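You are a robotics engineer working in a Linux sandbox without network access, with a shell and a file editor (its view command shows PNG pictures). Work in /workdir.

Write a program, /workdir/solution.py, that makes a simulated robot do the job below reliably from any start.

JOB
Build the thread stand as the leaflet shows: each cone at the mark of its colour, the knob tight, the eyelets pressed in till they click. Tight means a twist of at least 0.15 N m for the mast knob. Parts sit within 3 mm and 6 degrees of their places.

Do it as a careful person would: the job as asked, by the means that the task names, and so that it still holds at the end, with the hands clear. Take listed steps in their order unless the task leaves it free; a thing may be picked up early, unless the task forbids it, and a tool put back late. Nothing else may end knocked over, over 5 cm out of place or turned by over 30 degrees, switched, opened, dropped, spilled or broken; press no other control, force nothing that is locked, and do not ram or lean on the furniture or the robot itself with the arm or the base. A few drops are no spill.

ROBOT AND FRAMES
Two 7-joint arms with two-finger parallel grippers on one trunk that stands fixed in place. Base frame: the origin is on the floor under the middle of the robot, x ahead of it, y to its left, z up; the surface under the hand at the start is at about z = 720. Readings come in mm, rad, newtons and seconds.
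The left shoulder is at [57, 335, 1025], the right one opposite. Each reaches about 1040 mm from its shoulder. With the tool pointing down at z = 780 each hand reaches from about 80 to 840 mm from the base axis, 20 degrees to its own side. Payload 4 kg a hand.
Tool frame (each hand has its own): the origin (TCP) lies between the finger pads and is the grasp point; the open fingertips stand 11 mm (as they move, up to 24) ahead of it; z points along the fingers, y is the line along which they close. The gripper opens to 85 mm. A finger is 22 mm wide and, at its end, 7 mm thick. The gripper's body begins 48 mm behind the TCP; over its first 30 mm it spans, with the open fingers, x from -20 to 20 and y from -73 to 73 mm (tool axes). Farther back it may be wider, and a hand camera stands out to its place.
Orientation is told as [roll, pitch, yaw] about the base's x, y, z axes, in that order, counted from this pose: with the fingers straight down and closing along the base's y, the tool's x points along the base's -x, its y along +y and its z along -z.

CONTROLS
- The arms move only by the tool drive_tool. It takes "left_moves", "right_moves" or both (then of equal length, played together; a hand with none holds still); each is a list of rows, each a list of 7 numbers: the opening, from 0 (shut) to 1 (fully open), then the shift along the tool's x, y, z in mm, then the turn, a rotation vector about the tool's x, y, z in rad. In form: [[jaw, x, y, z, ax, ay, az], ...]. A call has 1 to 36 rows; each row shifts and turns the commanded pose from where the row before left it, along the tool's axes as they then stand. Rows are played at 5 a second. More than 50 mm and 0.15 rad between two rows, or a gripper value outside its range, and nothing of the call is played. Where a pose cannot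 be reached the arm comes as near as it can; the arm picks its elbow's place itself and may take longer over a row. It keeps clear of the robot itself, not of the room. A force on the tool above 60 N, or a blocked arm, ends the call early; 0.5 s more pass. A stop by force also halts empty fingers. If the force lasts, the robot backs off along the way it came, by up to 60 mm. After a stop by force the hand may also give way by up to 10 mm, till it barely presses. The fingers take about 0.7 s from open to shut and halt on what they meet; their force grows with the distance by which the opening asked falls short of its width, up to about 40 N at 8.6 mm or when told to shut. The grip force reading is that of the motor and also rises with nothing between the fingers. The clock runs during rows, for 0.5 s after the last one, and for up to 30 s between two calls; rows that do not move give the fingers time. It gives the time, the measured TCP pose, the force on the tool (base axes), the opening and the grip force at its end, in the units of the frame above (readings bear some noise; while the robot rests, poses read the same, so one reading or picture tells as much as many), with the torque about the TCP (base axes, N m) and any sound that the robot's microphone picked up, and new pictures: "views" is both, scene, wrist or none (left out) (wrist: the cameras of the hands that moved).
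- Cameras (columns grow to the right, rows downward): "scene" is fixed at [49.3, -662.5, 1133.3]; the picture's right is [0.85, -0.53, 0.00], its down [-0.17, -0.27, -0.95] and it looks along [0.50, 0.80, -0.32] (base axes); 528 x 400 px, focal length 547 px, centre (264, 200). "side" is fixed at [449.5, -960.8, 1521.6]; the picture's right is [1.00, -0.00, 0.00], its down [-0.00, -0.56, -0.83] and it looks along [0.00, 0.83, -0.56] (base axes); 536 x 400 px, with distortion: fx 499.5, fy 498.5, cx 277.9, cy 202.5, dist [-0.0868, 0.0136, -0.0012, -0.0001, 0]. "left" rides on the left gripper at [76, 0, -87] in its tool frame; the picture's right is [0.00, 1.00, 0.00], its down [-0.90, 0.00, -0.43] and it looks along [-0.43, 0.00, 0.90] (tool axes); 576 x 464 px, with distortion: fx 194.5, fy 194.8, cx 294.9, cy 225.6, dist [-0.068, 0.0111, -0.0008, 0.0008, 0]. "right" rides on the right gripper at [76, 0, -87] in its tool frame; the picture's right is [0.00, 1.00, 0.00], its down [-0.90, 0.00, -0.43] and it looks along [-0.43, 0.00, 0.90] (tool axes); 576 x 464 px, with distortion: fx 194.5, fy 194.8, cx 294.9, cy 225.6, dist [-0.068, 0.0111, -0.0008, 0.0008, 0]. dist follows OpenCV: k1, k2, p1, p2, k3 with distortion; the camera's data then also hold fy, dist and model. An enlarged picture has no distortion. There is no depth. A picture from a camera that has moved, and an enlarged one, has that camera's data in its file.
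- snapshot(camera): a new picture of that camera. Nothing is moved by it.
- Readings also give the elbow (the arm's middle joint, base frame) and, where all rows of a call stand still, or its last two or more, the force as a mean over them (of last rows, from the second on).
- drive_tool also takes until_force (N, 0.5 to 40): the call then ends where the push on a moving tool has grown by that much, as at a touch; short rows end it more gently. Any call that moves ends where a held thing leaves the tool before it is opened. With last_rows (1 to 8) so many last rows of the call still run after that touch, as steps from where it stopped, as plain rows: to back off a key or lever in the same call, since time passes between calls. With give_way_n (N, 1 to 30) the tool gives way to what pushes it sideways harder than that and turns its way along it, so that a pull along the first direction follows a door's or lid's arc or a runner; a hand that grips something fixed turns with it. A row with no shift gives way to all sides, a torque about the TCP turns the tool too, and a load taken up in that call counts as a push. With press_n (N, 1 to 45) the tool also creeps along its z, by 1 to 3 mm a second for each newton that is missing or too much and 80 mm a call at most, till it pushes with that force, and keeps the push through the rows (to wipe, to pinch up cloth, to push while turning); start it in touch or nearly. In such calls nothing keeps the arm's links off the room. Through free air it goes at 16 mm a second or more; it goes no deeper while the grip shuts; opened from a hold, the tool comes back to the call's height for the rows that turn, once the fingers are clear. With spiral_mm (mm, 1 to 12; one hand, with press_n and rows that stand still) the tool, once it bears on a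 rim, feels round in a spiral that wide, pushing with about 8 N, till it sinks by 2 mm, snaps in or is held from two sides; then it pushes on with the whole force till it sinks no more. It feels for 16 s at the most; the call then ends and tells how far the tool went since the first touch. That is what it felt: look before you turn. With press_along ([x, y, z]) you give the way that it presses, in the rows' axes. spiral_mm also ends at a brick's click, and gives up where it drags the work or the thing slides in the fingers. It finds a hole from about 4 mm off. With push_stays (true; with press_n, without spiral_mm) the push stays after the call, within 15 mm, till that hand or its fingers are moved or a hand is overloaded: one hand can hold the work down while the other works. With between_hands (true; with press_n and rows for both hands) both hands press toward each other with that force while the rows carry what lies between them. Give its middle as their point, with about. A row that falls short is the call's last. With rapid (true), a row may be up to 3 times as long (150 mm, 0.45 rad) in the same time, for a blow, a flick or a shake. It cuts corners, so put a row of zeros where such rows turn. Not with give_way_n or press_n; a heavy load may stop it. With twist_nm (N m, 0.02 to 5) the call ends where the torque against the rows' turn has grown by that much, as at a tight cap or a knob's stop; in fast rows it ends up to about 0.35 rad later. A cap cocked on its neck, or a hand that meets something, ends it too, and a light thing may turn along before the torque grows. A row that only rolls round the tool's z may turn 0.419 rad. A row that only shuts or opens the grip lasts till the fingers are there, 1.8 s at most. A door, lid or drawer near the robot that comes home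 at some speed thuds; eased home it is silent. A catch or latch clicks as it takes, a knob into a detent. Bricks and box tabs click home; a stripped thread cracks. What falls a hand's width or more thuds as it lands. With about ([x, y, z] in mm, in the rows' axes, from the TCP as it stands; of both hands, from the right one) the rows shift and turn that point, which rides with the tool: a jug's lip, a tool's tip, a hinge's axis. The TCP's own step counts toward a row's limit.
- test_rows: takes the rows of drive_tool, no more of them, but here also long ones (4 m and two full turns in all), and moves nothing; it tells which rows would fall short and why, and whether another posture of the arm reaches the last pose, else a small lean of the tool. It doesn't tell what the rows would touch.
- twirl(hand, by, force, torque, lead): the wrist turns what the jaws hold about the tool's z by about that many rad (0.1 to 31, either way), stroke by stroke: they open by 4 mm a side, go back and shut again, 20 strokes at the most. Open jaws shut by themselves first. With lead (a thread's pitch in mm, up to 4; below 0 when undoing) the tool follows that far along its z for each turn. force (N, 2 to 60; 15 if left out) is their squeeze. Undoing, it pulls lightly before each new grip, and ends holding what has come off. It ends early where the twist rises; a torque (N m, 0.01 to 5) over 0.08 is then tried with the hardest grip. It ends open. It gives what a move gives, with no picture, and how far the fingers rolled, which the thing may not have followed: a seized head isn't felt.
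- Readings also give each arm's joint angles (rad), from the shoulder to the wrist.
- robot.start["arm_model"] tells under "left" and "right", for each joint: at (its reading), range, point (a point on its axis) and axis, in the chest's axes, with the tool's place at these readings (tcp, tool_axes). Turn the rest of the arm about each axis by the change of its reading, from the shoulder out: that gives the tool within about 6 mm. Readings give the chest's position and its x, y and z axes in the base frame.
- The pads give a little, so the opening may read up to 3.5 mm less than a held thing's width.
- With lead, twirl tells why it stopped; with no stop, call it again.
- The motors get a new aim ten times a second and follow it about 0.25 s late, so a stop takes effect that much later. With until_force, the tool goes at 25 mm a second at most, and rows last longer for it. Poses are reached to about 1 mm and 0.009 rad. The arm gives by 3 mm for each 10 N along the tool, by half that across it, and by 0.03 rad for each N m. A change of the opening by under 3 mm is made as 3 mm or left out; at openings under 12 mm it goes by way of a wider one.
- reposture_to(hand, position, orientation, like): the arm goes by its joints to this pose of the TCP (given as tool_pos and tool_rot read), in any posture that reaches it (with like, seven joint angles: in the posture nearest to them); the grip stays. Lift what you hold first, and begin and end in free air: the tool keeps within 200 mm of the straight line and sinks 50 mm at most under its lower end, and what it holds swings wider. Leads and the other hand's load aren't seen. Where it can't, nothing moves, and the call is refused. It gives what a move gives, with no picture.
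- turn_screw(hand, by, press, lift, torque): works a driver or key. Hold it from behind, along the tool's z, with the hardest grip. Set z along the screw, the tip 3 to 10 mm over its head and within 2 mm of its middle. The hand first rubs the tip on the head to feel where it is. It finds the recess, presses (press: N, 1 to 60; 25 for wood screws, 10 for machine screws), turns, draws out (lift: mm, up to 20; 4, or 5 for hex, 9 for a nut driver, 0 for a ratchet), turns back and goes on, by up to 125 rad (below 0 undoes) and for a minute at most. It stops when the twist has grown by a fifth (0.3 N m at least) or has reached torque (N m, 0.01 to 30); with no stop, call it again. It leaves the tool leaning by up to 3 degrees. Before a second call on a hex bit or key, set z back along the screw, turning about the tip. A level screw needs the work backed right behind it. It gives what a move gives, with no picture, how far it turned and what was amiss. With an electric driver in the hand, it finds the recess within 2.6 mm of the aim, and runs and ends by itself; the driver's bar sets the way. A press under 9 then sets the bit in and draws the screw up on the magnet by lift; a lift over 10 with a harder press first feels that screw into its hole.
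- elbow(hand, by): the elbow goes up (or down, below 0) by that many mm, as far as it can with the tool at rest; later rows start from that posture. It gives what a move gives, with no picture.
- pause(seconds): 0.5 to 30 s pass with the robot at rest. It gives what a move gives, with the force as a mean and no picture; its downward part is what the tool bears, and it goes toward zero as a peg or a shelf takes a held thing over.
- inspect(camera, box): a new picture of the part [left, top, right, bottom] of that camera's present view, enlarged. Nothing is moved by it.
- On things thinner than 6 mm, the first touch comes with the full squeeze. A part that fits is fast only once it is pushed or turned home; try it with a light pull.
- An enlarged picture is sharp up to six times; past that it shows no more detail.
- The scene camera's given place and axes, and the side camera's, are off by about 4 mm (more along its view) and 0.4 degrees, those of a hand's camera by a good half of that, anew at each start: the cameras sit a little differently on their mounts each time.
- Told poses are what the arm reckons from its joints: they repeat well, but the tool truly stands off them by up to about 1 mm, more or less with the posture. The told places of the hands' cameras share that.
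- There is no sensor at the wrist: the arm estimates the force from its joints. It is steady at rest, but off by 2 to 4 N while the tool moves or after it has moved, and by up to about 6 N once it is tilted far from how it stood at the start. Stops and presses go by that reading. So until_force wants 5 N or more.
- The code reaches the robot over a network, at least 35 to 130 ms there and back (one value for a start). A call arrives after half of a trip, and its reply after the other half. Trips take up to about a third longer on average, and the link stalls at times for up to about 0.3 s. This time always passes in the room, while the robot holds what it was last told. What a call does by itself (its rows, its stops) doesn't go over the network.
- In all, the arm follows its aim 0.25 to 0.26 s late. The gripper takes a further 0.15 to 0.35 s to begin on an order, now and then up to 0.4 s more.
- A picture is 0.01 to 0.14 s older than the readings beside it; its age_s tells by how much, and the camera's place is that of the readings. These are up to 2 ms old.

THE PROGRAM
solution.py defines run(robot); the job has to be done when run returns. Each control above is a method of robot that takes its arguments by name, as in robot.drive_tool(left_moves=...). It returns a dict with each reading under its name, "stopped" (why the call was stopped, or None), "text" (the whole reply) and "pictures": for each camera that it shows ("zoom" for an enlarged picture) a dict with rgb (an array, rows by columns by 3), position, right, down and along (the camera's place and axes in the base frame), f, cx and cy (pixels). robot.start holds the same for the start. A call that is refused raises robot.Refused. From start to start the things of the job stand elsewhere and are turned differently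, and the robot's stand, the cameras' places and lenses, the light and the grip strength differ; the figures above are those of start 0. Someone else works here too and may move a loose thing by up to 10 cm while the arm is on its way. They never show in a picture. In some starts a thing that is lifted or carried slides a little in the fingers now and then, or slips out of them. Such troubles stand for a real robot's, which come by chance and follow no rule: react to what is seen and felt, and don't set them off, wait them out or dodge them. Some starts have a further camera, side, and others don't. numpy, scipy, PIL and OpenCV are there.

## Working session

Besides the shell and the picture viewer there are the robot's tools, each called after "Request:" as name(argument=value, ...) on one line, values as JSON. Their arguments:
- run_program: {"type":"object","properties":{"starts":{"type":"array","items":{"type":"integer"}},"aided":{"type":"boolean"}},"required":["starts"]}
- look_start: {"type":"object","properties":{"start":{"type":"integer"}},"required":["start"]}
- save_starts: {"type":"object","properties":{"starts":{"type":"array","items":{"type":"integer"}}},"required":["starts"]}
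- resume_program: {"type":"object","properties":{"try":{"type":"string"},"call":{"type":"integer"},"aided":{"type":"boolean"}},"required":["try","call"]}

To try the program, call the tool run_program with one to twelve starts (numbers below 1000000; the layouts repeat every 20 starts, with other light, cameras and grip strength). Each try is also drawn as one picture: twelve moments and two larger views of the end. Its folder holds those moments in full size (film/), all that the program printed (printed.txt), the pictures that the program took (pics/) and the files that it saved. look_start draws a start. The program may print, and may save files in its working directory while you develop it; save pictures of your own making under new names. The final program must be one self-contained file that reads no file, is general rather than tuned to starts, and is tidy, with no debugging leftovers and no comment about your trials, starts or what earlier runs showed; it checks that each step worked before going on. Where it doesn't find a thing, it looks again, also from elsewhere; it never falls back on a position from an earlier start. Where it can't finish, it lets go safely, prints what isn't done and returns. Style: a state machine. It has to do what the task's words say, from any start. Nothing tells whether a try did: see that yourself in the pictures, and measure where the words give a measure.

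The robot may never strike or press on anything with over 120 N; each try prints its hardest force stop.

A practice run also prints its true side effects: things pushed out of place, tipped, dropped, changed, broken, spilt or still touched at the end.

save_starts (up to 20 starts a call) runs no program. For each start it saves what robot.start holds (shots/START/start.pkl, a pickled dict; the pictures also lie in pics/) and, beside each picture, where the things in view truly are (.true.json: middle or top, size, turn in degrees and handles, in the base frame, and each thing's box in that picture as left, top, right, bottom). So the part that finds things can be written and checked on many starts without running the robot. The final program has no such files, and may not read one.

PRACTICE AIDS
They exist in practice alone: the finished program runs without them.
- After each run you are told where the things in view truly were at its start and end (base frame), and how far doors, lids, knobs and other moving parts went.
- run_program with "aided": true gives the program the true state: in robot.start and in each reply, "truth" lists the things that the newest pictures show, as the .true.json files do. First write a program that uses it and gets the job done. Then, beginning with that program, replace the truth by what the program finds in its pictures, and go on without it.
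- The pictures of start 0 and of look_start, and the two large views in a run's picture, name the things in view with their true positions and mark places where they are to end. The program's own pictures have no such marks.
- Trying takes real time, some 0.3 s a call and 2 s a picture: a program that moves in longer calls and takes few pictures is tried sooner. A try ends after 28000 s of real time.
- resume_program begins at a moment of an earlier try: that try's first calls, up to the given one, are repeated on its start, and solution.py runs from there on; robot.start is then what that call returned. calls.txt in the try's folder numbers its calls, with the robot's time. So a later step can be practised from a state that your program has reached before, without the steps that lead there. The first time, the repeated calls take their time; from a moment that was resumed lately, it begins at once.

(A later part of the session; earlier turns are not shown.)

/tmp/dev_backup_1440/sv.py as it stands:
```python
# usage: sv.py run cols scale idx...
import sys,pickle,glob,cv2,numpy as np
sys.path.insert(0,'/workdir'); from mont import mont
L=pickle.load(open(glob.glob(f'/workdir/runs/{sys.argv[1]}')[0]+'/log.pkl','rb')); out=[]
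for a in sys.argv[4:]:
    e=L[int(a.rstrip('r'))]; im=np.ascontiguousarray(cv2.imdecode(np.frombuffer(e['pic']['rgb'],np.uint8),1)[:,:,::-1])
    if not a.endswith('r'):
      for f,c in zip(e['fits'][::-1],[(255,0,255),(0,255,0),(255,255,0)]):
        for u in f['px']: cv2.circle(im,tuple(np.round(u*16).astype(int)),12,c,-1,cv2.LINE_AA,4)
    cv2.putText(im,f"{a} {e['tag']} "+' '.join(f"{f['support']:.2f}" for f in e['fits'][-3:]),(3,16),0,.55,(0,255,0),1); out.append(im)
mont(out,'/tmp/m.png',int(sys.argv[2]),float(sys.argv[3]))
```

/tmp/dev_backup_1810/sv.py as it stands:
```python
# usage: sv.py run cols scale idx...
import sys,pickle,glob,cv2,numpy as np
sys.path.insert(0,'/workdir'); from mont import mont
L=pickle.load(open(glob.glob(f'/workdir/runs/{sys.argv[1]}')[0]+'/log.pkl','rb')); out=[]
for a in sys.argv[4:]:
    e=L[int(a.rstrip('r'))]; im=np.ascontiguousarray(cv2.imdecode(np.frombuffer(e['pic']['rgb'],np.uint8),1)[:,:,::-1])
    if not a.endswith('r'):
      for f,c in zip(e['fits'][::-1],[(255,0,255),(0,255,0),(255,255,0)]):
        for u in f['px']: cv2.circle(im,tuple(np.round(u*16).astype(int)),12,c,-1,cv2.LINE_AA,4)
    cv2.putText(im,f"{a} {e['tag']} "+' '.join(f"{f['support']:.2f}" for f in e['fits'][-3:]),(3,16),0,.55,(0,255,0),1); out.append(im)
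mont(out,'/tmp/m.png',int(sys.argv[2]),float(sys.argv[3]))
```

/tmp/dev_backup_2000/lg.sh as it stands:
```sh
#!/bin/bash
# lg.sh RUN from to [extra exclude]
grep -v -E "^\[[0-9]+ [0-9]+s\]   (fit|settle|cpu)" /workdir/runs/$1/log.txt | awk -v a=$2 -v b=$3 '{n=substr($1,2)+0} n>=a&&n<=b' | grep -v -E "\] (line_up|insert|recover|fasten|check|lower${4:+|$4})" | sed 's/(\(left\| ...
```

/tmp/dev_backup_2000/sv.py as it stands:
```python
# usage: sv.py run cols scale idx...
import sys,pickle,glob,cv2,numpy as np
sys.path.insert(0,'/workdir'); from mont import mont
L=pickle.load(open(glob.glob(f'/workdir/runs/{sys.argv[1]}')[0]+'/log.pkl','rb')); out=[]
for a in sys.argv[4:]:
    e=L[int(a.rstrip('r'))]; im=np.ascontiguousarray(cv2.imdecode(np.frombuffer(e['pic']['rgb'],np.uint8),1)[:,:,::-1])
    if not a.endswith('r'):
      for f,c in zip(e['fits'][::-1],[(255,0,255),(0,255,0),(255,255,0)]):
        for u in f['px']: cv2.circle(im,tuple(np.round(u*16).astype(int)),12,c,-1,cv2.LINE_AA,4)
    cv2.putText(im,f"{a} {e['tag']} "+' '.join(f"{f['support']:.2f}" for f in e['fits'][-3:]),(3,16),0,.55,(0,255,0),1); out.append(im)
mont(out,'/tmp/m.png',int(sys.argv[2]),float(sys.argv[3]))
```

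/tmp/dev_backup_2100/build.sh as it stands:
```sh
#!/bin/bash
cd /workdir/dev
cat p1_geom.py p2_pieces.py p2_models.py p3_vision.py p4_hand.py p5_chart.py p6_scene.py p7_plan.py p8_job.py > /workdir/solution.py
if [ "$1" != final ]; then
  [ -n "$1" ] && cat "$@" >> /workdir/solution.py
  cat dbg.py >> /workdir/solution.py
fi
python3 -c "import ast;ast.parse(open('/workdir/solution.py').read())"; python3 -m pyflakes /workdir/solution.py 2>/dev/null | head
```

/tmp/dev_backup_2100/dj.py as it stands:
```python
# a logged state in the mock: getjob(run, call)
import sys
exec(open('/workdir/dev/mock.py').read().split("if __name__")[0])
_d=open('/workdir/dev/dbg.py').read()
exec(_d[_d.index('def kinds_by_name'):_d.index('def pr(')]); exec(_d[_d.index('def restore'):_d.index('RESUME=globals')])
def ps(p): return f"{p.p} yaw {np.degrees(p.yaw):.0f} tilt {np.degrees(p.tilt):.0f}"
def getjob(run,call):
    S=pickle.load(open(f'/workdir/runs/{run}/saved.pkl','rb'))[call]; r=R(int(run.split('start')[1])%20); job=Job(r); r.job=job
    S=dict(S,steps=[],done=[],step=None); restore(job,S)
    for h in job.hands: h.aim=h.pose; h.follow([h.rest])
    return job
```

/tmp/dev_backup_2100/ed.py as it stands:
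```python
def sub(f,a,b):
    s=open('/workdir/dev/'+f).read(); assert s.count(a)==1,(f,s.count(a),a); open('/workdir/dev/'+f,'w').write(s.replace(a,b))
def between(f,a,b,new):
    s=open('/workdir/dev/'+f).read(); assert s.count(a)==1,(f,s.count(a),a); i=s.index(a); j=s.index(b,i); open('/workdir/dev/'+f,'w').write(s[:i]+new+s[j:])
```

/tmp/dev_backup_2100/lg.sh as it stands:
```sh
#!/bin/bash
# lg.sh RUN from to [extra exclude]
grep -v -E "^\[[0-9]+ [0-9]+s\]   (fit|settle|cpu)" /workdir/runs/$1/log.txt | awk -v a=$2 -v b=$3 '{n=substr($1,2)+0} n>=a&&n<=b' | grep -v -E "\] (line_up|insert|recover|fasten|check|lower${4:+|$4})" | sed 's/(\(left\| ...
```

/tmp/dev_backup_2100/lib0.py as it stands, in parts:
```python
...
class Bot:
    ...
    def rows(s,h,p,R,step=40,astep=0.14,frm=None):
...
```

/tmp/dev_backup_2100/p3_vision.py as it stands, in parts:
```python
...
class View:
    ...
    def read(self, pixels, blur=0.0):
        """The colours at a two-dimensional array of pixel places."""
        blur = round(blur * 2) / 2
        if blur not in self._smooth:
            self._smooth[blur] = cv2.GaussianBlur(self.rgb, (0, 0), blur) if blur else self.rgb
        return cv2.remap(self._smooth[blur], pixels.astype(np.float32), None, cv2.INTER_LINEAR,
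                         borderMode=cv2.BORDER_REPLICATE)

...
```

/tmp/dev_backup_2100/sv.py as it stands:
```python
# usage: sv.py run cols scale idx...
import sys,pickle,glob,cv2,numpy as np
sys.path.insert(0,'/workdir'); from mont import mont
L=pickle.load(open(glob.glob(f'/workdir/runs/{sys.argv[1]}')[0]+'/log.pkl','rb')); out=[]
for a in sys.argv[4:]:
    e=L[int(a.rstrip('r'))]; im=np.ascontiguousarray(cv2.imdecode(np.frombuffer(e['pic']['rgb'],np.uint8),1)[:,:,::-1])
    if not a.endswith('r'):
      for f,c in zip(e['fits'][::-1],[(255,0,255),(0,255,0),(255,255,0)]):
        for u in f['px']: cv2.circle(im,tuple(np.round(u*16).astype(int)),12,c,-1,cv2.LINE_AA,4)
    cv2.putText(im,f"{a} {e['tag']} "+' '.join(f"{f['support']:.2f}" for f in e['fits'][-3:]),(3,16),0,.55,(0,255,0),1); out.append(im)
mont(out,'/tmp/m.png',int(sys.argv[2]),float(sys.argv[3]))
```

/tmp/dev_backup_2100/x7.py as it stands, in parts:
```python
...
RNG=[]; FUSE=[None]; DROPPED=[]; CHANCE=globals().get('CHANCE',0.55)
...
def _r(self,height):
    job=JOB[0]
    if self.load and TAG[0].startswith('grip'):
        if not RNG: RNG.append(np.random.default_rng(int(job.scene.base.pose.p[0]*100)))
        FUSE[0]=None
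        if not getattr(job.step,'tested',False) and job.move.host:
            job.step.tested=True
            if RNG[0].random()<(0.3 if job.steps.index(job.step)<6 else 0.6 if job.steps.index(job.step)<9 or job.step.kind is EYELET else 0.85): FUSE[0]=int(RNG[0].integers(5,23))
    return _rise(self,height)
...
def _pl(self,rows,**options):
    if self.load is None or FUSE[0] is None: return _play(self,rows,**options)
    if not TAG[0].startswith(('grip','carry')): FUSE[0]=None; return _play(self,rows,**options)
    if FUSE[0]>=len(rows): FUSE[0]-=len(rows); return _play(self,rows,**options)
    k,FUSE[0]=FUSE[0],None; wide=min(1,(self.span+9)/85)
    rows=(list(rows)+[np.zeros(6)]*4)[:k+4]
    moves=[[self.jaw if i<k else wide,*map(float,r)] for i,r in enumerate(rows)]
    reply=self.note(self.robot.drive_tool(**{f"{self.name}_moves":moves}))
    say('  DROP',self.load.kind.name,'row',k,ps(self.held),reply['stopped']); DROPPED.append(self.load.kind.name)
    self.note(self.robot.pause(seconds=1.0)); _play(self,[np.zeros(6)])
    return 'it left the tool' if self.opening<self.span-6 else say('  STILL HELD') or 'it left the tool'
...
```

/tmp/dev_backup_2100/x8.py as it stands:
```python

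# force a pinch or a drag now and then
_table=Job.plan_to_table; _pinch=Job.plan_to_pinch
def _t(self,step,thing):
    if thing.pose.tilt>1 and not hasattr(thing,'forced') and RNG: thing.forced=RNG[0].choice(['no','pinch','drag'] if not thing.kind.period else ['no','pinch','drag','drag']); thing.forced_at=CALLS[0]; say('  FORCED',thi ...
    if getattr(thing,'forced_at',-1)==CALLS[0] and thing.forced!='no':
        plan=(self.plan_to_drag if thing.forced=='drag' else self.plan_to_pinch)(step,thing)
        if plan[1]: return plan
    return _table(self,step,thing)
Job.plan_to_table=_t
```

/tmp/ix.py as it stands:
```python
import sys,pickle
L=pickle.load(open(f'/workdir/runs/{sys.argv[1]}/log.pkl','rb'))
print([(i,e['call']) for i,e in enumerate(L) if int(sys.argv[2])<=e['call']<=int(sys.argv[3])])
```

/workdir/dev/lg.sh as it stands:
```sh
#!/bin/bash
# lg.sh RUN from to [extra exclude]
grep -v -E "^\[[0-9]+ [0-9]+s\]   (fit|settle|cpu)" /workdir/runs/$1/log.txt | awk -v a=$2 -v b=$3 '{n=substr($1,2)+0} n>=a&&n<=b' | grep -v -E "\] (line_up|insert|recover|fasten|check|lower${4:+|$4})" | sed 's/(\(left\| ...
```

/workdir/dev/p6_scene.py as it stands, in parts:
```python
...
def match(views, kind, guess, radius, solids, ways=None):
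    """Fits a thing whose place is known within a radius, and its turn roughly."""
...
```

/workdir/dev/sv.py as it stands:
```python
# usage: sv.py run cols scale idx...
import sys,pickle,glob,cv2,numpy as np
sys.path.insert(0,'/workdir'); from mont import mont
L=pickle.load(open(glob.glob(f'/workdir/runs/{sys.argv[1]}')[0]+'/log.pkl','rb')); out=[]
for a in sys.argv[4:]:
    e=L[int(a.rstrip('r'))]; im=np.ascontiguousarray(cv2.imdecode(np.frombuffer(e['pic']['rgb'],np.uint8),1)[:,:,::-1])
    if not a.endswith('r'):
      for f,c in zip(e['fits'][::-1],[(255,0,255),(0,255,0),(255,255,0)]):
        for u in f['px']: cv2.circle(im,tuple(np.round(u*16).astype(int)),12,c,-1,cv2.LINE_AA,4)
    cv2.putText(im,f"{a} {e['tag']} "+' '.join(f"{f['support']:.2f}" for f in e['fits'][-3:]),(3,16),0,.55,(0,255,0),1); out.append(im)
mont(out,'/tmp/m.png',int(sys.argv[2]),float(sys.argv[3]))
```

```bash
cd /workdir/dev; python3 - <<'E'
from ed import *
sub('x7.py',"FUSE[0]=int(RNG[0].integers(5,23))","FUSE[0]=int(RNG[0].integers(5,23)) if RNG[0].random()<EARLY else -int(RNG[0].integers(3,8))")
sub('x7.py',"RNG=[];","EARLY=0.4; RNG=[];")
sub('x7.py',"    if FUSE[0]>=len(rows)","    if FUSE[0]<0:\n        if not TAG[0].startswith('carry') or len(rows)<5: return _play(self,rows,**options)\n        FUSE[0]=max(0,len(rows)+FUSE[0])\n    if FUSE[0]>=len(rows)")
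sub('x8.py',"['no','pinch','drag'] if not thing.kind.period else ['no','pinch','drag','drag']","['no','no','pinch'] if not thing.kind.period else ['drag']")
E
./build.sh x7.py x8.py; python3 mock.py 3 2>&1 | tail -3
```

```text
    h='left' if left_moves else 'right'; rows=left_moves or right_moves; assert len(rows)<=36
                                                                                ^^^^^^^^^^^^^
AssertionError
```

```bash
cd /workdir/dev; head -12 mock.py | cut -c1-200; python3 - <<'E'
from ed import *
sub('x7.py',"    rows=(list(rows)+","    if k>30:\n        _play(self,rows[:k-20],**options); rows=rows[k-20:]; k=20\n    rows=(list(rows)+")
E
./build.sh x7.py x8.py; python3 mock.py 3 2>&1 | tail -8
```

```text
# kinematic mock: flow, planner and routes on the true layouts
import sys,pickle,glob,json,time
exec(open('/workdir/solution.py').read())
src=open('/workdir/dev/tools.py').read()
exec(src[src.index('def truths'):src.index('def bgr')]); exec(src[src.index('def basepose'):src.index('def ortho')]); exec(src[src.index('GUIDE_ARM='):])
np.set_printoptions(suppress=True,linewidth=200,precision=1)
MOUNT=Pose([75.6,0,-86.4],np.array([[0,1,0],[-.9028,0,-.43],[-.43,0,.9028]]).T)
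class R:
    class Refused(Exception): pass
    def __init__(s,n):
        s.start=pickle.load(open(f'/workdir/shots/{n}/start.pkl','rb')); s.t=0; s.calls=0; s.pics=0; s.job=None; s.minslack=99
        s.P={h:Pose(s.start[h+'_tool_pos'],Rotation.from_euler('xyz',s.start[h+'_tool_rot']).as_matrix()@TOOL_DOWN) for h in SIDE}; s.w={h:85. for h in SIDE}
The thread stand is built.
3 padL padL[16, 16] !the part left the fingers! padL[16, 16] conR conR !the part left the fingers! conR conL !the part left the fingers! yelL !the part left the fingers! redL !the part left the fingers! bluL !the part left the fingers! lowR !the part left the fingers! couR !the part left the fingers! thrR !the part left the fingers! thrR guiR knoR[0, 2] !the part left the fingers! knoR[2, 2] eyeL[0, 4] !the part left the fingers! eyeR[5, 5] eyeR[0, 4] eyeL[0, 4] !the part left the fingers! eyeL[5, 5] sim 823 calls 462 pics 108 slack 8 cpu 28 [2.8, 'choose']
```

Request:
run_program(starts=[601,627,648,674], aided=true)

```text
start 601: the program ran to its end; ended at 2919 s after 1402 calls; force stops 0; side effects: none; picture: runs/024_start601/film.png
truly, at the start (base frame, mm): thread stand base middle [588.0, -80.0, 762.0], turned -90.0 degrees; rubber pad middle [353.0, 12.0, 724.0], turned 84.0 degrees; cone holder middle [394.0, -402.0, 740.0], turned -60.0 degrees; blue thread cone middle [552.0, 178.0, 774.0], turned -96.0 degrees; rubber pad middle [503.0, 94.0, 724.0], turned -122.0 degrees; cone holder middle [348.0, -64.0, 740.0], turned 173.0 degrees; red thread cone middle [625.0, 190.0, 774.0], turned -89.0 degrees; rubber pad middle [402.0, 162.0, 724.0], turned -81.0 degrees; cone holder middle [392.0, -303.0, 740.0], turned -111.0 degrees; yellow thread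 cone middle [619.0, 105.0, 774.0], turned -92.0 degrees; lower mast middle [580.0, -243.0, 787.0], turned -89.0 degrees; mast coupler middle [547.0, -361.0, 752.0], turned -128.0 degrees; threaded mast middle [626.0, -243.0, 798.0], turned -89.0 degrees; guide arm middle [460.0, -76.0, 730.0], turned -91.0 degrees; mast knob middle [651.0, -354.0, 727.0], turned -25.0 degrees; thread eyelet middle [468.0, -244.0, 752.0], turned -89.0 degrees
truly, at the end (base frame, mm): thread stand base middle [588.0, -80.0, 762.0], turned -90.0 degrees; rubber pad middle [577.0, -2.0, 738.0], turned 85.0 degrees; cone holder middle [578.0, -158.0, 763.0], turned 43.0 degrees; blue thread cone middle [577.0, -1.0, 797.0], turned -112.0 degrees; rubber pad middle [578.0, -158.0, 738.0], turned -152.0 degrees; cone holder middle [578.0, -80.0, 763.0], turned -171.0 degrees; red thread cone middle [578.0, -80.0, 797.0], turned -89.0 degrees; rubber pad middle [577.0, -80.0, 738.0], turned -96.0 degrees; cone holder middle [577.0, -2.0, 763.0], turned -148.0 degrees; yellow thread cone middle [576.0, -157.0, 797.0], turned -78.0 degrees; lower mast middle [631.0, -80.0, 794.0], turned -90.0 degrees; mast coupler middle [631.0, -80.0, 856.0], turned -1.0 degrees; threaded mast middle [631.0, -103.0, 805.0], turned -78.0 degrees; guide arm middle [460.0, -76.0, 730.0], turned -91.0 degrees; mast knob middle [651.0, -354.0, 727.0], turned -25.0 degrees; thread eyelet middle [468.0, -244.0, 752.0], turned -89.0 degrees
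Not finished, because the threaded mast was not found. Not in place: threaded mast, guide arm, knob, eyelet, eyelet, eyelet.
3435s real ['153:carry:cone holder:the part left the fingers', '247:carry:cone holder:the part left the fingers', '396:carry:lower mast:the part left the fingers', '418:carry:coupler:the part left the fingers', '535:carry:threaded mast:the part left the fingers', '644:search:threaded mast:the threaded mast was not found'] 13

start 627: the program ran to its end; ended at 1160 s after 698 calls; force stops 0; side effects: none; picture: runs/024_start627/film.png
truly, at the start (base frame, mm): thread stand base middle [486.0, 56.0, 762.0], turned -91.0 degrees; rubber pad middle [259.0, 181.0, 724.0], turned 22.0 degrees; cone holder middle [604.0, -238.0, 740.0], turned -153.0 degrees; blue thread cone middle [454.0, 309.0, 774.0], turned -106.0 degrees; rubber pad middle [353.0, 280.0, 724.0], turned -84.0 degrees; cone holder middle [266.0, -116.0, 740.0], turned -18.0 degrees; red thread cone middle [434.0, 231.0, 774.0], turned -84.0 degrees; rubber pad middle [249.0, 311.0, 724.0], turned -44.0 degrees; cone holder middle [317.0, -266.0, 740.0], turned -1.0 degrees; yellow thread cone middle [543.0, 267.0, 774.0], turned -96.0 degrees; lower mast middle [468.0, -125.0, 787.0], turned -96.0 degrees; mast coupler middle [235.0, 17.0, 752.0], turned -38.0 degrees; threaded mast middle [514.0, -130.0, 798.0], turned -96.0 degrees; guide arm middle [358.0, 68.0, 730.0], turned -87.0 degrees; mast knob middle [576.0, -294.0, 727.0], turned 12.0 degrees; thread eyelet middle [357.0, -113.0, 752.0], turned -96.0 degrees
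truly, at the end (base frame, mm): thread stand base middle [486.0, 56.0, 762.0], turned -91.0 degrees; rubber pad middle [259.0, 181.0, 724.0], turned 22.0 degrees; cone holder middle [604.0, -238.0, 740.0], turned -153.0 degrees; blue thread cone middle [454.0, 309.0, 774.0], turned -106.0 degrees; rubber pad middle [473.0, -23.0, 802.0], turned -167.0 degrees; cone holder middle [266.0, -116.0, 740.0], turned -18.0 degrees; red thread cone middle [434.0, 231.0, 774.0], turned -84.0 degrees; rubber pad middle [249.0, 311.0, 724.0], turned -44.0 degrees; cone holder middle [317.0, -266.0, 740.0], turned -1.0 degrees; yellow thread cone middle [543.0, 267.0, 774.0], turned -96.0 degrees; lower mast middle [468.0, -125.0, 787.0], turned -96.0 degrees; mast coupler middle [235.0, 17.0, 752.0], turned -38.0 degrees; threaded mast middle [514.0, -130.0, 798.0], turned -96.0 degrees; guide arm middle [358.0, 68.0, 730.0], turned -87.0 degrees; mast knob middle [576.0, -294.0, 727.0], turned 12.0 degrees; thread eyelet middle [357.0, -113.0, 752.0], turned -96.0 degrees
Not finished, because the pad was not found. Not in place: pad, pad, pad, cone holder, cone holder, cone holder, yellow cone, red cone, blue cone, lower mast, coupler, threaded mast, guide arm, knob, eyelet, eyelet, eyelet.
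1274s real ['68:carry:pad:the part left the fingers', '141:search:pad:the pad was not found', '225:search:pad:the pad was not found', '309:search:pad:the pad was not found', '373:search:pad:the pad was not found', '455:search:pad:the pad was not found'] 9

start 648: the program ran to its end; ended at 1142 s after 666 calls; force stops 0; side effects: none; picture: runs/024_start648/film.png
truly, at the start (base frame, mm): thread stand base middle [506.0, 22.0, 762.0], turned -96.0 degrees; rubber pad middle [251.0, 100.0, 724.0], turned -174.0 degrees; cone holder middle [261.0, -316.0, 740.0], turned -111.0 degrees; blue thread cone middle [446.0, 224.0, 774.0], turned -112.0 degrees; rubber pad middle [368.0, 290.0, 724.0], turned 180.0 degrees; cone holder middle [434.0, -274.0, 740.0], turned 107.0 degrees; red thread cone middle [537.0, 272.0, 774.0], turned -100.0 degrees; rubber pad middle [292.0, 212.0, 724.0], turned -71.0 degrees; cone holder middle [273.0, -47.0, 740.0], turned 3.0 degrees; yellow thread cone middle [532.0, 197.0, 774.0], turned -90.0 degrees; lower mast middle [416.0, -166.0, 787.0], turned -87.0 degrees; mast coupler middle [327.0, -275.0, 752.0], turned -17.0 degrees; threaded mast middle [462.0, -164.0, 798.0], turned -87.0 degrees; guide arm middle [367.0, 48.0, 730.0], turned -81.0 degrees; mast knob middle [557.0, -302.0, 727.0], turned 20.0 degrees; thread eyelet middle [305.0, -173.0, 752.0], turned -87.0 degrees
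truly, at the end (base frame, mm): thread stand base middle [506.0, 22.0, 762.0], turned -96.0 degrees; rubber pad middle [487.0, -54.0, 738.0], turned -164.0 degrees; cone holder middle [502.0, 101.0, 763.0], turned -6.0 degrees; blue thread cone middle [501.0, 102.0, 797.0], turned -119.0 degrees; rubber pad middle [495.0, 23.0, 738.0], turned 129.0 degrees; cone holder middle [495.0, 23.0, 763.0], turned 147.0 degrees; red thread cone middle [494.0, 23.0, 797.0], turned -136.0 degrees; rubber pad middle [503.0, 101.0, 738.0], turned -77.0 degrees; cone holder middle [487.0, -54.0, 763.0], turned 28.0 degrees; yellow thread cone middle [486.0, -54.0, 797.0], turned 159.0 degrees; lower mast middle [548.0, 18.0, 794.0], turned 85.0 degrees; mast coupler middle [525.0, -14.0, 745.0], turned -90.0 degrees; threaded mast middle [462.0, -164.0, 798.0], turned -87.0 degrees; guide arm middle [367.0, 48.0, 730.0], turned -81.0 degrees; mast knob middle [557.0, -302.0, 727.0], turned 20.0 degrees; thread eyelet middle [305.0, -173.0, 752.0], turned -87.0 degrees
Not finished, because the coupler cannot be reached. Not in place: coupler, threaded mast, guide arm, knob, eyelet, eyelet, eyelet.
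1289s real ['211:carry:cone holder:the part left the fingers', '272:grip:yellow cone:the part left the fingers', '396:carry:lower mast:the part left the fingers', '462:carry:coupler:the part left the fingers', '487:choose:coupler:the coupler cannot be reached', '512:choose:coupler:the coupler cannot be reached'] 12

start 674: the program ran to its end; ended at 1597 s after 931 calls; force stops 0; side effects: none; picture: runs/024_start674/film.png
truly, at the start (base frame, mm): thread stand base middle [498.0, 14.0, 762.0], turned -93.0 degrees; rubber pad middle [380.0, 272.0, 724.0], turned 10.0 degrees; cone holder middle [256.0, -94.0, 740.0], turned 34.0 degrees; blue thread cone middle [461.0, 225.0, 774.0], turned -90.0 degrees; rubber pad middle [263.0, -6.0, 724.0], turned 50.0 degrees; cone holder middle [292.0, -255.0, 740.0], turned 64.0 degrees; red thread cone middle [541.0, 279.0, 774.0], turned -100.0 degrees; rubber pad middle [268.0, 124.0, 724.0], turned 49.0 degrees; cone holder middle [573.0, -286.0, 740.0], turned -13.0 degrees; yellow thread cone middle [551.0, 202.0, 774.0], turned -85.0 degrees; lower mast middle [470.0, -201.0, 787.0], turned -88.0 degrees; mast coupler middle [424.0, -321.0, 752.0], turned 1.0 degrees; threaded mast middle [516.0, -199.0, 798.0], turned -88.0 degrees; guide arm middle [361.0, -36.0, 730.0], turned -91.0 degrees; mast knob middle [469.0, -300.0, 727.0], turned 23.0 degrees; thread eyelet middle [358.0, -205.0, 752.0], turned -88.0 degrees
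truly, at the end (base frame, mm): thread stand base middle [498.0, 14.0, 762.0], turned -93.0 degrees; rubber pad middle [491.0, 92.0, 738.0], turned -38.0 degrees; cone holder middle [482.0, -64.0, 763.0], turned 46.0 degrees; blue thread cone middle [461.0, 225.0, 774.0], turned -90.0 degrees; rubber pad middle [486.0, 14.0, 738.0], turned 46.0 degrees; cone holder middle [491.0, 92.0, 763.0], turned 115.0 degrees; red thread cone middle [518.0, 90.0, 820.0], turned -122.0 degrees; rubber pad middle [481.0, -63.0, 738.0], turned 45.0 degrees; cone holder middle [487.0, 14.0, 763.0], turned 65.0 degrees; yellow thread cone middle [482.0, -63.0, 797.0], turned -148.0 degrees; lower mast middle [470.0, -201.0, 787.0], turned -88.0 degrees; mast coupler middle [424.0, -321.0, 752.0], turned 1.0 degrees; threaded mast middle [516.0, -199.0, 798.0], turned -88.0 degrees; guide arm middle [361.0, -36.0, 730.0], turned -91.0 degrees; mast knob middle [469.0, -300.0, 727.0], turned 23.0 degrees; thread eyelet middle [358.0, -205.0, 752.0], turned -88.0 degrees
Not finished, because the red cone was not found. Not in place: red cone, blue cone, lower mast, coupler, threaded mast, guide arm, knob, eyelet, eyelet, eyelet.
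1808s real ['183:carry:cone holder:the part left the fingers', '206:carry:cone holder:the part left the fingers', '369:carry:red cone:the part left the fingers', '432:search:red cone:the red cone was not found', '504:search:red cone:the red cone was not found', '576:search:red cone:the red cone was not found'] 11
```

```bash
cd /workdir; for r in 601 627 648 674; do echo == $r; grep -E "DROP|FORCED|STOP stopped in row [0-9]+ .*left the" runs/024_start$r/log.txt | cut -c1-120; done; dev/lg.sh 024_start601 530 646 | cut -c1-140 | head -30
```

```text
== 601
[151 271s]   DROP cone holder row 16 [ 576.47 -160.98  846.8 ] yaw -0.2 tilt 0.2 None
[245 425s]   DROP cone holder row 10 [ 497.75 -132.75  843.6 ] yaw -9.1 tilt 0.4 None
[394 654s]   DROP lower mast row 16 [631.34 -82.21 798.69] yaw -0.3 tilt 0.2 None
[416 692s]   DROP coupler row 9 [ 585.86 -234.12  888.7 ] yaw -19.1 tilt 0.2 None
[440 721s]   FORCED drag
[533 885s]   DROP threaded mast row 13 [631.2  -81.73 931.49] yaw -0.8 tilt 0.2 None
[752 1389s]   FORCED drag
== 627
[66 131s]   DROP pad row 21 [472.44 -21.79 819.1 ] yaw -0.9 tilt 0.1 None
== 648
[209 364s]   DROP cone holder row 10 [ 352.34 -162.69  844.7 ] yaw -85.4 tilt 0.1 None
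[270 464s]   DROP yellow cone row 5 [532.01 195.93 803.6 ] yaw 29.9 tilt 0.1 None
[394 657s]   DROP lower mast row 2 [ 423.36 -158.02  875.41] yaw -169.5 tilt 0.3 None
[460 767s]   DROP coupler row 19 [529.13  -9.08 889.4 ] yaw -13.8 tilt 0.2 None
[487 804s]   FORCED drag
== 674
[181 300s]   DROP cone holder row 24 [485.88  16.25 831.7 ] yaw -3.4 tilt 0.2 None
[204 346s]   DROP cone holder row 22 [490.64  91.96 843.8 ] yaw -3.0 tilt 0.3 None
[231 379s]   FORCED pinch
[367 615s]   DROP red cone row 12 [493.08  47.98 845.6 ] yaw 0.6 tilt 0.1 None
532 TRUE threaded mast [626, -243, 882] tilt 0 yaw -89.0 [811, 952]
532 carry:threaded mast w 12.0 F [ 1.6 -0.8 -0.3] hold [ -0.16 0. 100.74]
533 TRUE threaded mast [631, -101, 805] tilt 2 yaw -78.0 [734, 876]
533 HEARD heard: thud
533 DROP threaded mast row 13 [631.2 -81.73 931.49] yaw -0.8 tilt 0.2 None
535 SHORT at [ 631.4 -81.2 1032.3] yaw 89.3 tilt 179.8 for [ 631.74 -81.24 1003.24] yaw 89.4 tilt 179.9 d 29.6 J [0.449, 0.827, 0.133, 0.641
535 TROUBLE Dropped the part left the fingers
540 choose:threaded mast local [631.2 -81.83 720.02] yaw -0.8 tilt 0.2
540 search:threaded mast 
552 spot threaded mast ['0.32@[ 452. -114. 726.]t90', '0.25@[442. -38. 726.]t90', '0.22@[ 409. -159. 726.]t90']
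552 spot threaded mast ['0.33@[ 682. -188. 734.]t0', '0.31@[540. -36. 734.]t0', '0.30@[694. 27. 734.]t0']
552 spot threaded mast ['0.41@[ 575. -124. 740.]t90', '0.39@[ 637. -222. 740.]t90', '0.35@[562. -76. 740.]t90']
552 spot threaded mast ['0.33@[579. 0. 752.]t0', '0.33@[ 596. -165. 752.]t0', '0.27@[579. -78. 752.]t0']
552 spot threaded mast ['0.41@[611. -81. 758.]t90', '0.38@[562. -78. 758.]t90', '0.37@[647. -57. 758.]t90']
552 spot threaded mast ['0.41@[611. -79. 739.]t70', '0.39@[ 466. -116. 739.]t70', '0.32@[559. -79. 739.]t70']
608 spot threaded mast ['0.42@[ 500. -578. 720.]t0', '0.41@[730. 359. 720.]t0', '0.38@[635. 302. 720.]t0']
608 spot threaded mast ['0.46@[583. 304. 726.]t90', '0.46@[576. 403. 726.]t90', '0.43@[808. 359. 726.]t90']
608 spot threaded mast ['0.39@[575. -94. 734.]t0', '0.34@[562. -16. 734.]t0', '0.28@[487. -64. 734.]t0']
608 spot threaded mast ['0.52@[540. -95. 740.]t90', '0.37@[ 637. -220. 740.]t90', '0.35@[528. 14. 740.]t90']
608 spot threaded mast ['0.39@[611. -82. 758.]t90', '0.38@[611. -81. 758.]t90', '0.34@[ 577. -230. 758.]t90']
608 spot threaded mast ['0.38@[542. -89. 739.]t70', '0.32@[529. -89. 739.]t70', '0.31@[556. -77. 739.]t70']
644 TROUBLE Trouble the threaded mast was not found
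```

```bash
cd /workdir/dev; python3 /tmp/ix.py 024_start601 535 570; python3 /tmp/ix.py 024_start627 66 100;  python3 /tmp/ix.py 024_start648 460 490; python3 /tmp/ix.py 024_start674 368 400
```

```text
[(106, 543), (107, 546), (108, 549), (109, 552), (110, 555), (111, 558), (112, 561), (113, 564), (114, 567), (115, 570)]
[(17, 75), (18, 78), (19, 81), (20, 84), (21, 88), (22, 91), (23, 94), (24, 97), (25, 100)]
[(91, 469), (92, 472), (93, 475), (94, 478), (95, 481), (96, 484), (97, 487)]
[(71, 376), (72, 379), (73, 382), (74, 385), (75, 388), (76, 391), (77, 394), (78, 398)]
```

```bash
cd /workdir/dev; python3 sv.py 024_start601 4 0.75 106r 107r 108r 109r; cp /tmp/m.png /tmp/m1.png; python3 sv.py 024_start627 4 0.75 17r 18r 19r 20r; cp /tmp/m.png /tmp/m2.png; python3 sv.py 024_start648 4 0.75 91r 92r 94r 96r; cp /tmp/m.png /tmp/m3.png; python3 sv.py 024_start674 4 0.75 71r 72r 73r 74r; python3 -c "
import cv2,numpy as np
cv2.imwrite('/tmp/m.png',np.vstack([cv2.imread(f'/tmp/{n}.png') for n in ('m1','m2','m3','m')]))"
```

```text
(no output)
```

View /tmp/m.png

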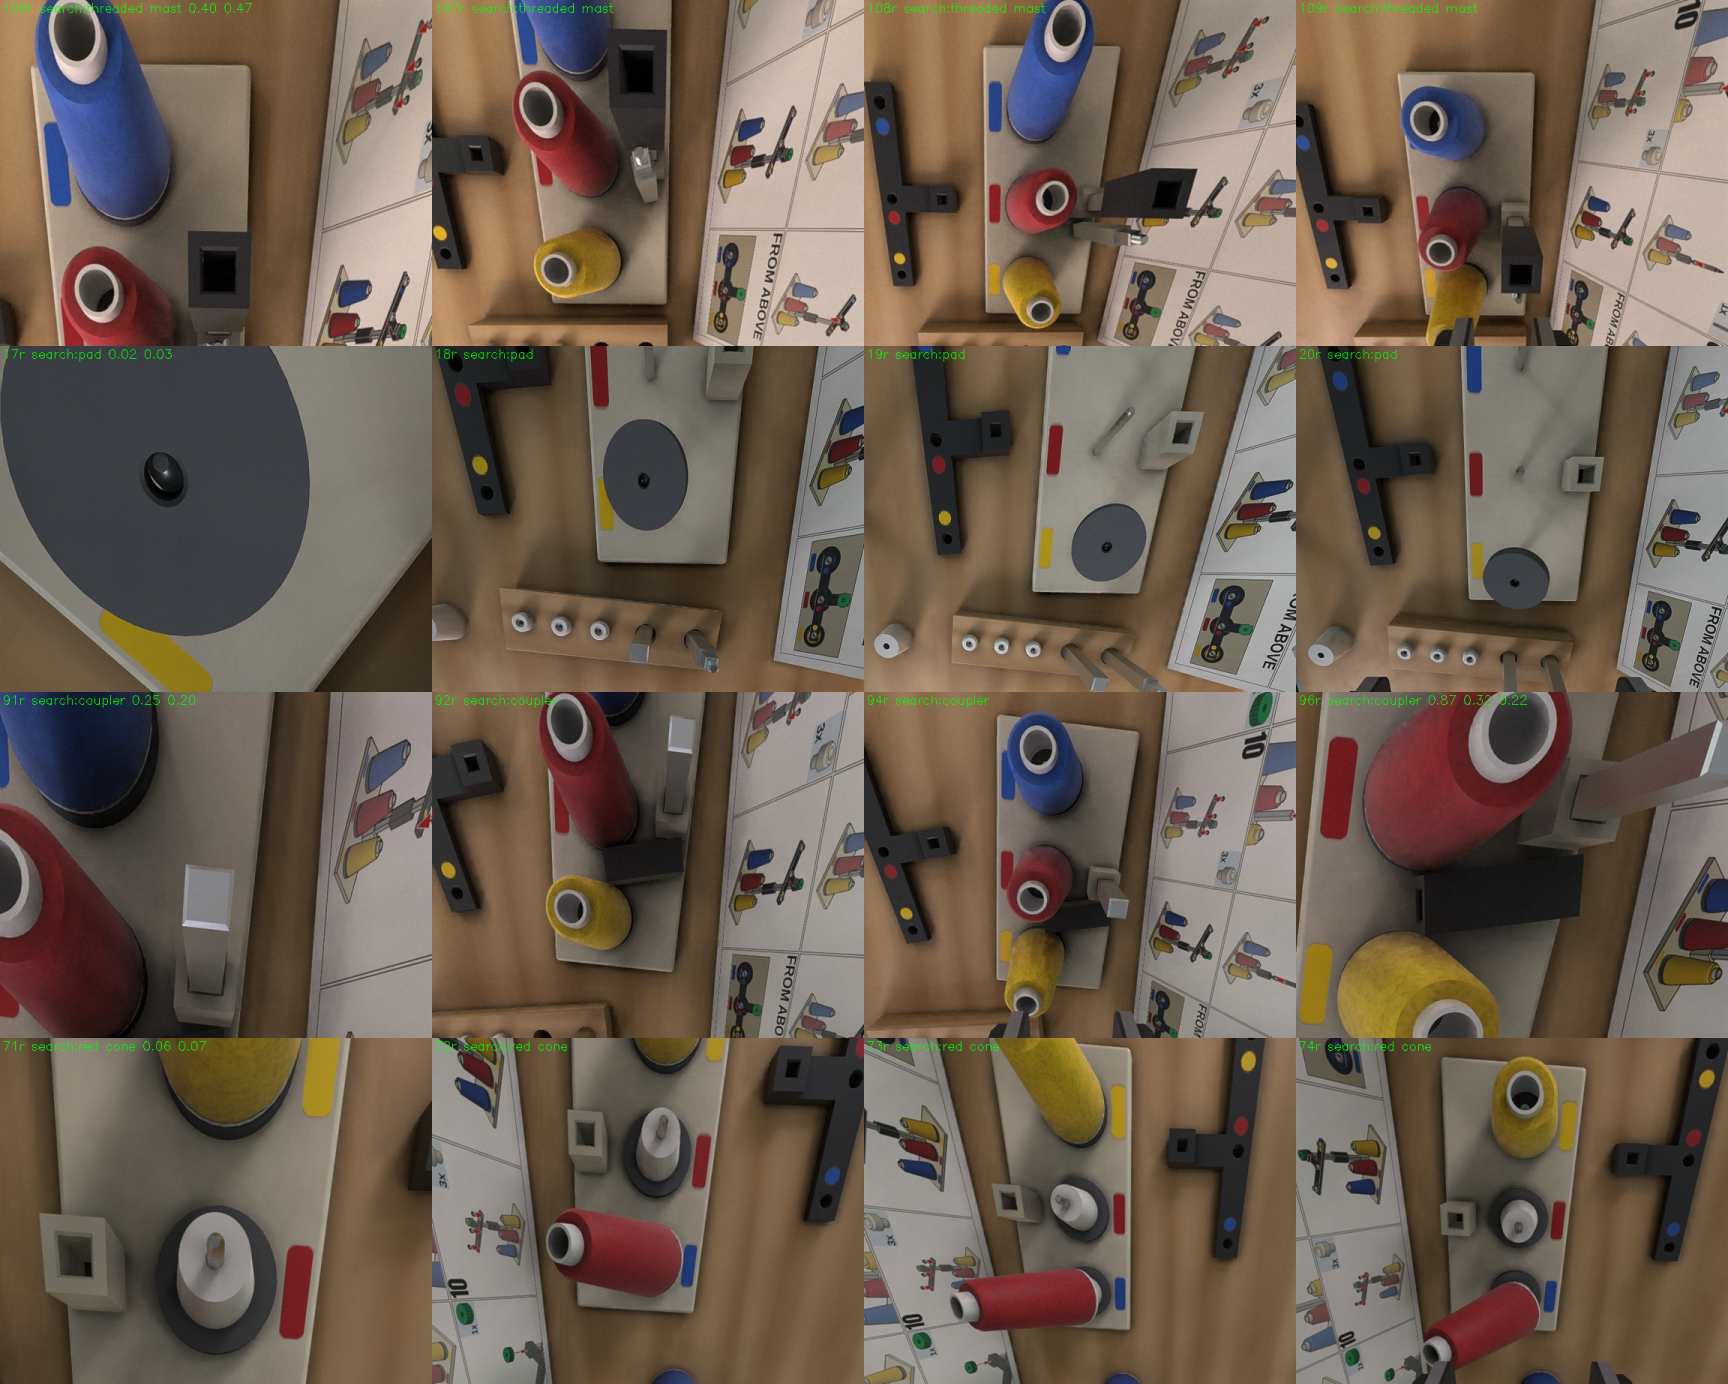

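```bash
cd /workdir; for d in runs/0*; do [ -f $d/log.txt ] || continue; python3 - $d <<'E'
import sys,re
T=open(sys.argv[1]+'/log.txt').read().split('\n'); n=sum('] grip:' in l for l in T); out=[]
for i,l in enumerate(T):
    if 'TROUBLE Dropped' in l and not any(' DROP ' in m for m in T[max(0,i-8):i]):
        st=[m for m in T[:i] if re.match(r'\[\d+ \d+s\] [a-z_]+:',m)][-1]
        stop=[m for m in T[max(0,i-6):i] if 'STOP' in m]
        out.append(st[:40].split(' w ')[0]+' '+(re.sub(r'.*stopped in (row \d+).* at (.*)',r'\1 \2',stop[-1]) if stop else '-'))
print(sys.argv[1][5:],n,out) if out else None
E
done; cat runs/0*/log.txt | grep -c "\] grip:"
```

```text
015_start0 22 ['[553 743s] grip:coupler  -']
015_start10 14 ['[497 769s] carry:knob row 12 [484.1, 34.1, 1048.8]']
016_start0 20 ['[338 504s] grip:red cone  row 8 [535.7, 372.0, 859.8]', '[394 590s] carry:blue cone row 7 [452.3, 344.6, 920.1]']
016_start3 12 ['[257 427s] carry:red cone row 4 [646.4, 343.8, 937.7]']
022_start471 18 ['[180 311s] grip:cone holder  row 8 [287.2, -225.4, 826.3]']
023_start535 24 ['[75 136s] lower:pad row 31 [645.0, 26.2, 768.0]', '[1248 2033s] carry:coupler row 9 [647.0, 302.9, 949.2]']
023_start578 28 ['[442 677s] carry:blue cone row 5 [465.5, 144.0, 924.2]']
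524
```

```bash
cd /workdir/dev; grep -h TRUE ../runs/024_start627/log.txt | tail -2;  grep -h TRUE ../runs/024_start674/log.txt | tail -2; grep -h TRUE ../runs/024_start648/log.txt | tail -2; grep -h TRUE ../runs/024_start601/log.txt | tail -4; cat t11.py; ./lg.sh 024_start601 416 500 | cut -c1-150
```

```text
[65 123s]   TRUE rubber pad [352.0, 281.0, 808.0] tilt 0 yaw -84.0 [804.0, 813.0]
[66 125s]   TRUE rubber pad [473.0, -23.0, 802.0] tilt 24 yaw -167.0 [783.0, 822.0]
[366 609s]   TRUE red thread cone [541.0, 279.0, 858.0] tilt 0 yaw -100.0 [804.0, 912.0]
[367 611s]   TRUE red thread cone [518.0, 90.0, 820.0] tilt 31 yaw -122.0 [755.0, 885.0]
[459 759s]   TRUE mast coupler [326.0, -275.0, 836.0] tilt 0 yaw -17.0 [804.0, 868.0]
[460 762s]   TRUE mast coupler [525.0, -14.0, 745.0] tilt 90 yaw -90.0 [734.0, 757.0]
[511 844s]   TRUE mast coupler [631.0, -79.0, 888.0] tilt 179 yaw 0.0 [856.0, 920.0]
[515 849s]   TRUE mast coupler [631.0, -79.0, 856.0] tilt 179 yaw 0.0 [824.0, 888.0]
[532 878s]   TRUE threaded mast [626.0, -243.0, 882.0] tilt 0 yaw -89.0 [811.0, 952.0]
[533 881s]   TRUE threaded mast [631.0, -101.0, 805.0] tilt 2 yaw -78.0 [734.0, 876.0]
# plan from a logged state: t11.py run call [pose.pkl]
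exec(open('/workdir/dev/dj.py').read())
def replay(run,call,pose=None):
    job=getjob(run,call); S=pickle.load(open(f'/workdir/runs/{run}/saved.pkl','rb'))[call]; sc=job.scene
    for s,i,d in zip(job.steps,S['steps'],S['done']): s.thing=None if i is None else sc.things[i]; s.done=d
    if pose: sc.things[S['missing']].put(pose)
    job.missing=None; state=job.choose; out=[]
    try:
        for _ in range(200):
            if state==job.approach:
                m=job.move; print(m.thing.kind.name,m.hand.name,'span',round(m.span),ps(m.thing.pose@m.grasp),'->',ps(m.target@m.grasp),'T%.0f'%np.degrees(m.target.tilt))
                if m.host and m.thing.pose.tilt<.1 and all(t.pose.tilt<.1 for t in sc.things): break
            if state==job.drag:
                m=job.move; d=m.target.p-m.thing.pose.p; state=state(); job.missing=None; m.thing.put(m.thing.pose.moved(d))
            else: state=state(); job.missing=None
    except Trouble as e: print('TROUBLE',e)
    return job
if __name__=='__main__': replay(sys.argv[1],int(sys.argv[2]),Pose(*pickle.load(open(sys.argv[3],'rb'))) if sys.argv[3:] else None)
416 TRUE mast coupler [558, -322, 732] tilt 91 yaw 56.0 [720, 745]
416 HEARD heard: thud
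416 DROP coupler row 9 [ 585.86 -234.12 888.7 ] yaw -19.1 tilt 0.2 None
418 SHORT at [ 586.1 -233.2 947.2] yaw -109.0 tilt 179.8 for [631.98 -81.88 947.19] yaw -89.9 tilt 179.4 d 191.5 J [-0.049, 0.651, -0.407, 1.316, 0.25
418 TROUBLE Dropped the part left the fingers
422 choose:coupler local [ 585.78 -234.16 720.04] yaw -19.1 tilt 0.2
422 search:coupler 
431 spot coupler ['0.40@[ 544. -309. 720.]t0', '0.35@[ 576. -331. 720.]t0']
431 spot coupler ['0.73@[ 532. -306. 732.]t90']
440 choose:coupler local [ 532.53 -305.66 731.5 ] yaw 145.7 tilt 90.0
440 FORCED drag
440 approach:coupler right [ 558.98 -323.68 767. ] yaw 45.0 tilt 180.0 -> [ 558.98 -355.68 767. ] yaw 45.0 tilt 180.0
446 drag:coupler 
447 STOP stopped in row 12 (right hand): the force on the tool changed by as much as was asked; the commanded pose now F [-0.3, -0.5, 2] at [559.4, -3
449 TRUE mast coupler [560, -354, 731] tilt 90 yaw 56.0 [720, 743]
450 choose:coupler local [ 532.34 -305.49 731.5 ] yaw 145.8 tilt 90.0
450 search:coupler 
460 spot coupler ['0.44@[ 543. -343. 720.]t0', '0.43@[ 576. -366. 720.]t0', '0.39@[ 379. -472. 720.]t0']
460 spot coupler ['0.83@[ 533. -337. 732.]t90', '0.36@[ 408. -471. 732.]t90']
469 choose:coupler local [ 532.91 -337.21 731.5 ] yaw 145.7 tilt 90.0
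469 approach:coupler right [ 542.19 -343.54 747.01] yaw -34.3 tilt 150.0 -> [374.92 96.17 772.77] yaw -60.0 tilt 120.0
474 grip:coupler 
481 TRUE mast coupler [559, -354, 815] tilt 90 yaw 56.0 [804, 827]
481 carry:coupler w 22.8 F [ 3.8 -1.2 -1.3] hold [-38.14 0. 39.82]
482 TRUE mast coupler [369, 110, 776] tilt 177 yaw 30.0 [744, 809]
483 TRUE mast coupler [368, 110, 770] tilt 180 yaw 30.0 [738, 802]
486 TRUE mast coupler [368, 111, 757] tilt 180 yaw 30.0 [725, 789]
488 TRUE mast coupler [367, 112, 752] tilt 180 yaw 30.0 [720, 784]
488 let_go:coupler w 22.8 F [-3. -0.7 2.2] hold [-38.35 0.13 40. ] inseat [ 0.13 0.95 -1.04] yaw -0.1 tilt 0.2
494 choose:coupler local [368.05 109.95 720. ] yaw -60.0 tilt 0.0
494 approach:coupler right [368.05 109.95 778. ] yaw -60.0 tilt 180.0 -> [631.71 -81.83 881.5 ] yaw -89.9 tilt 179.6
499 grip:coupler 
```

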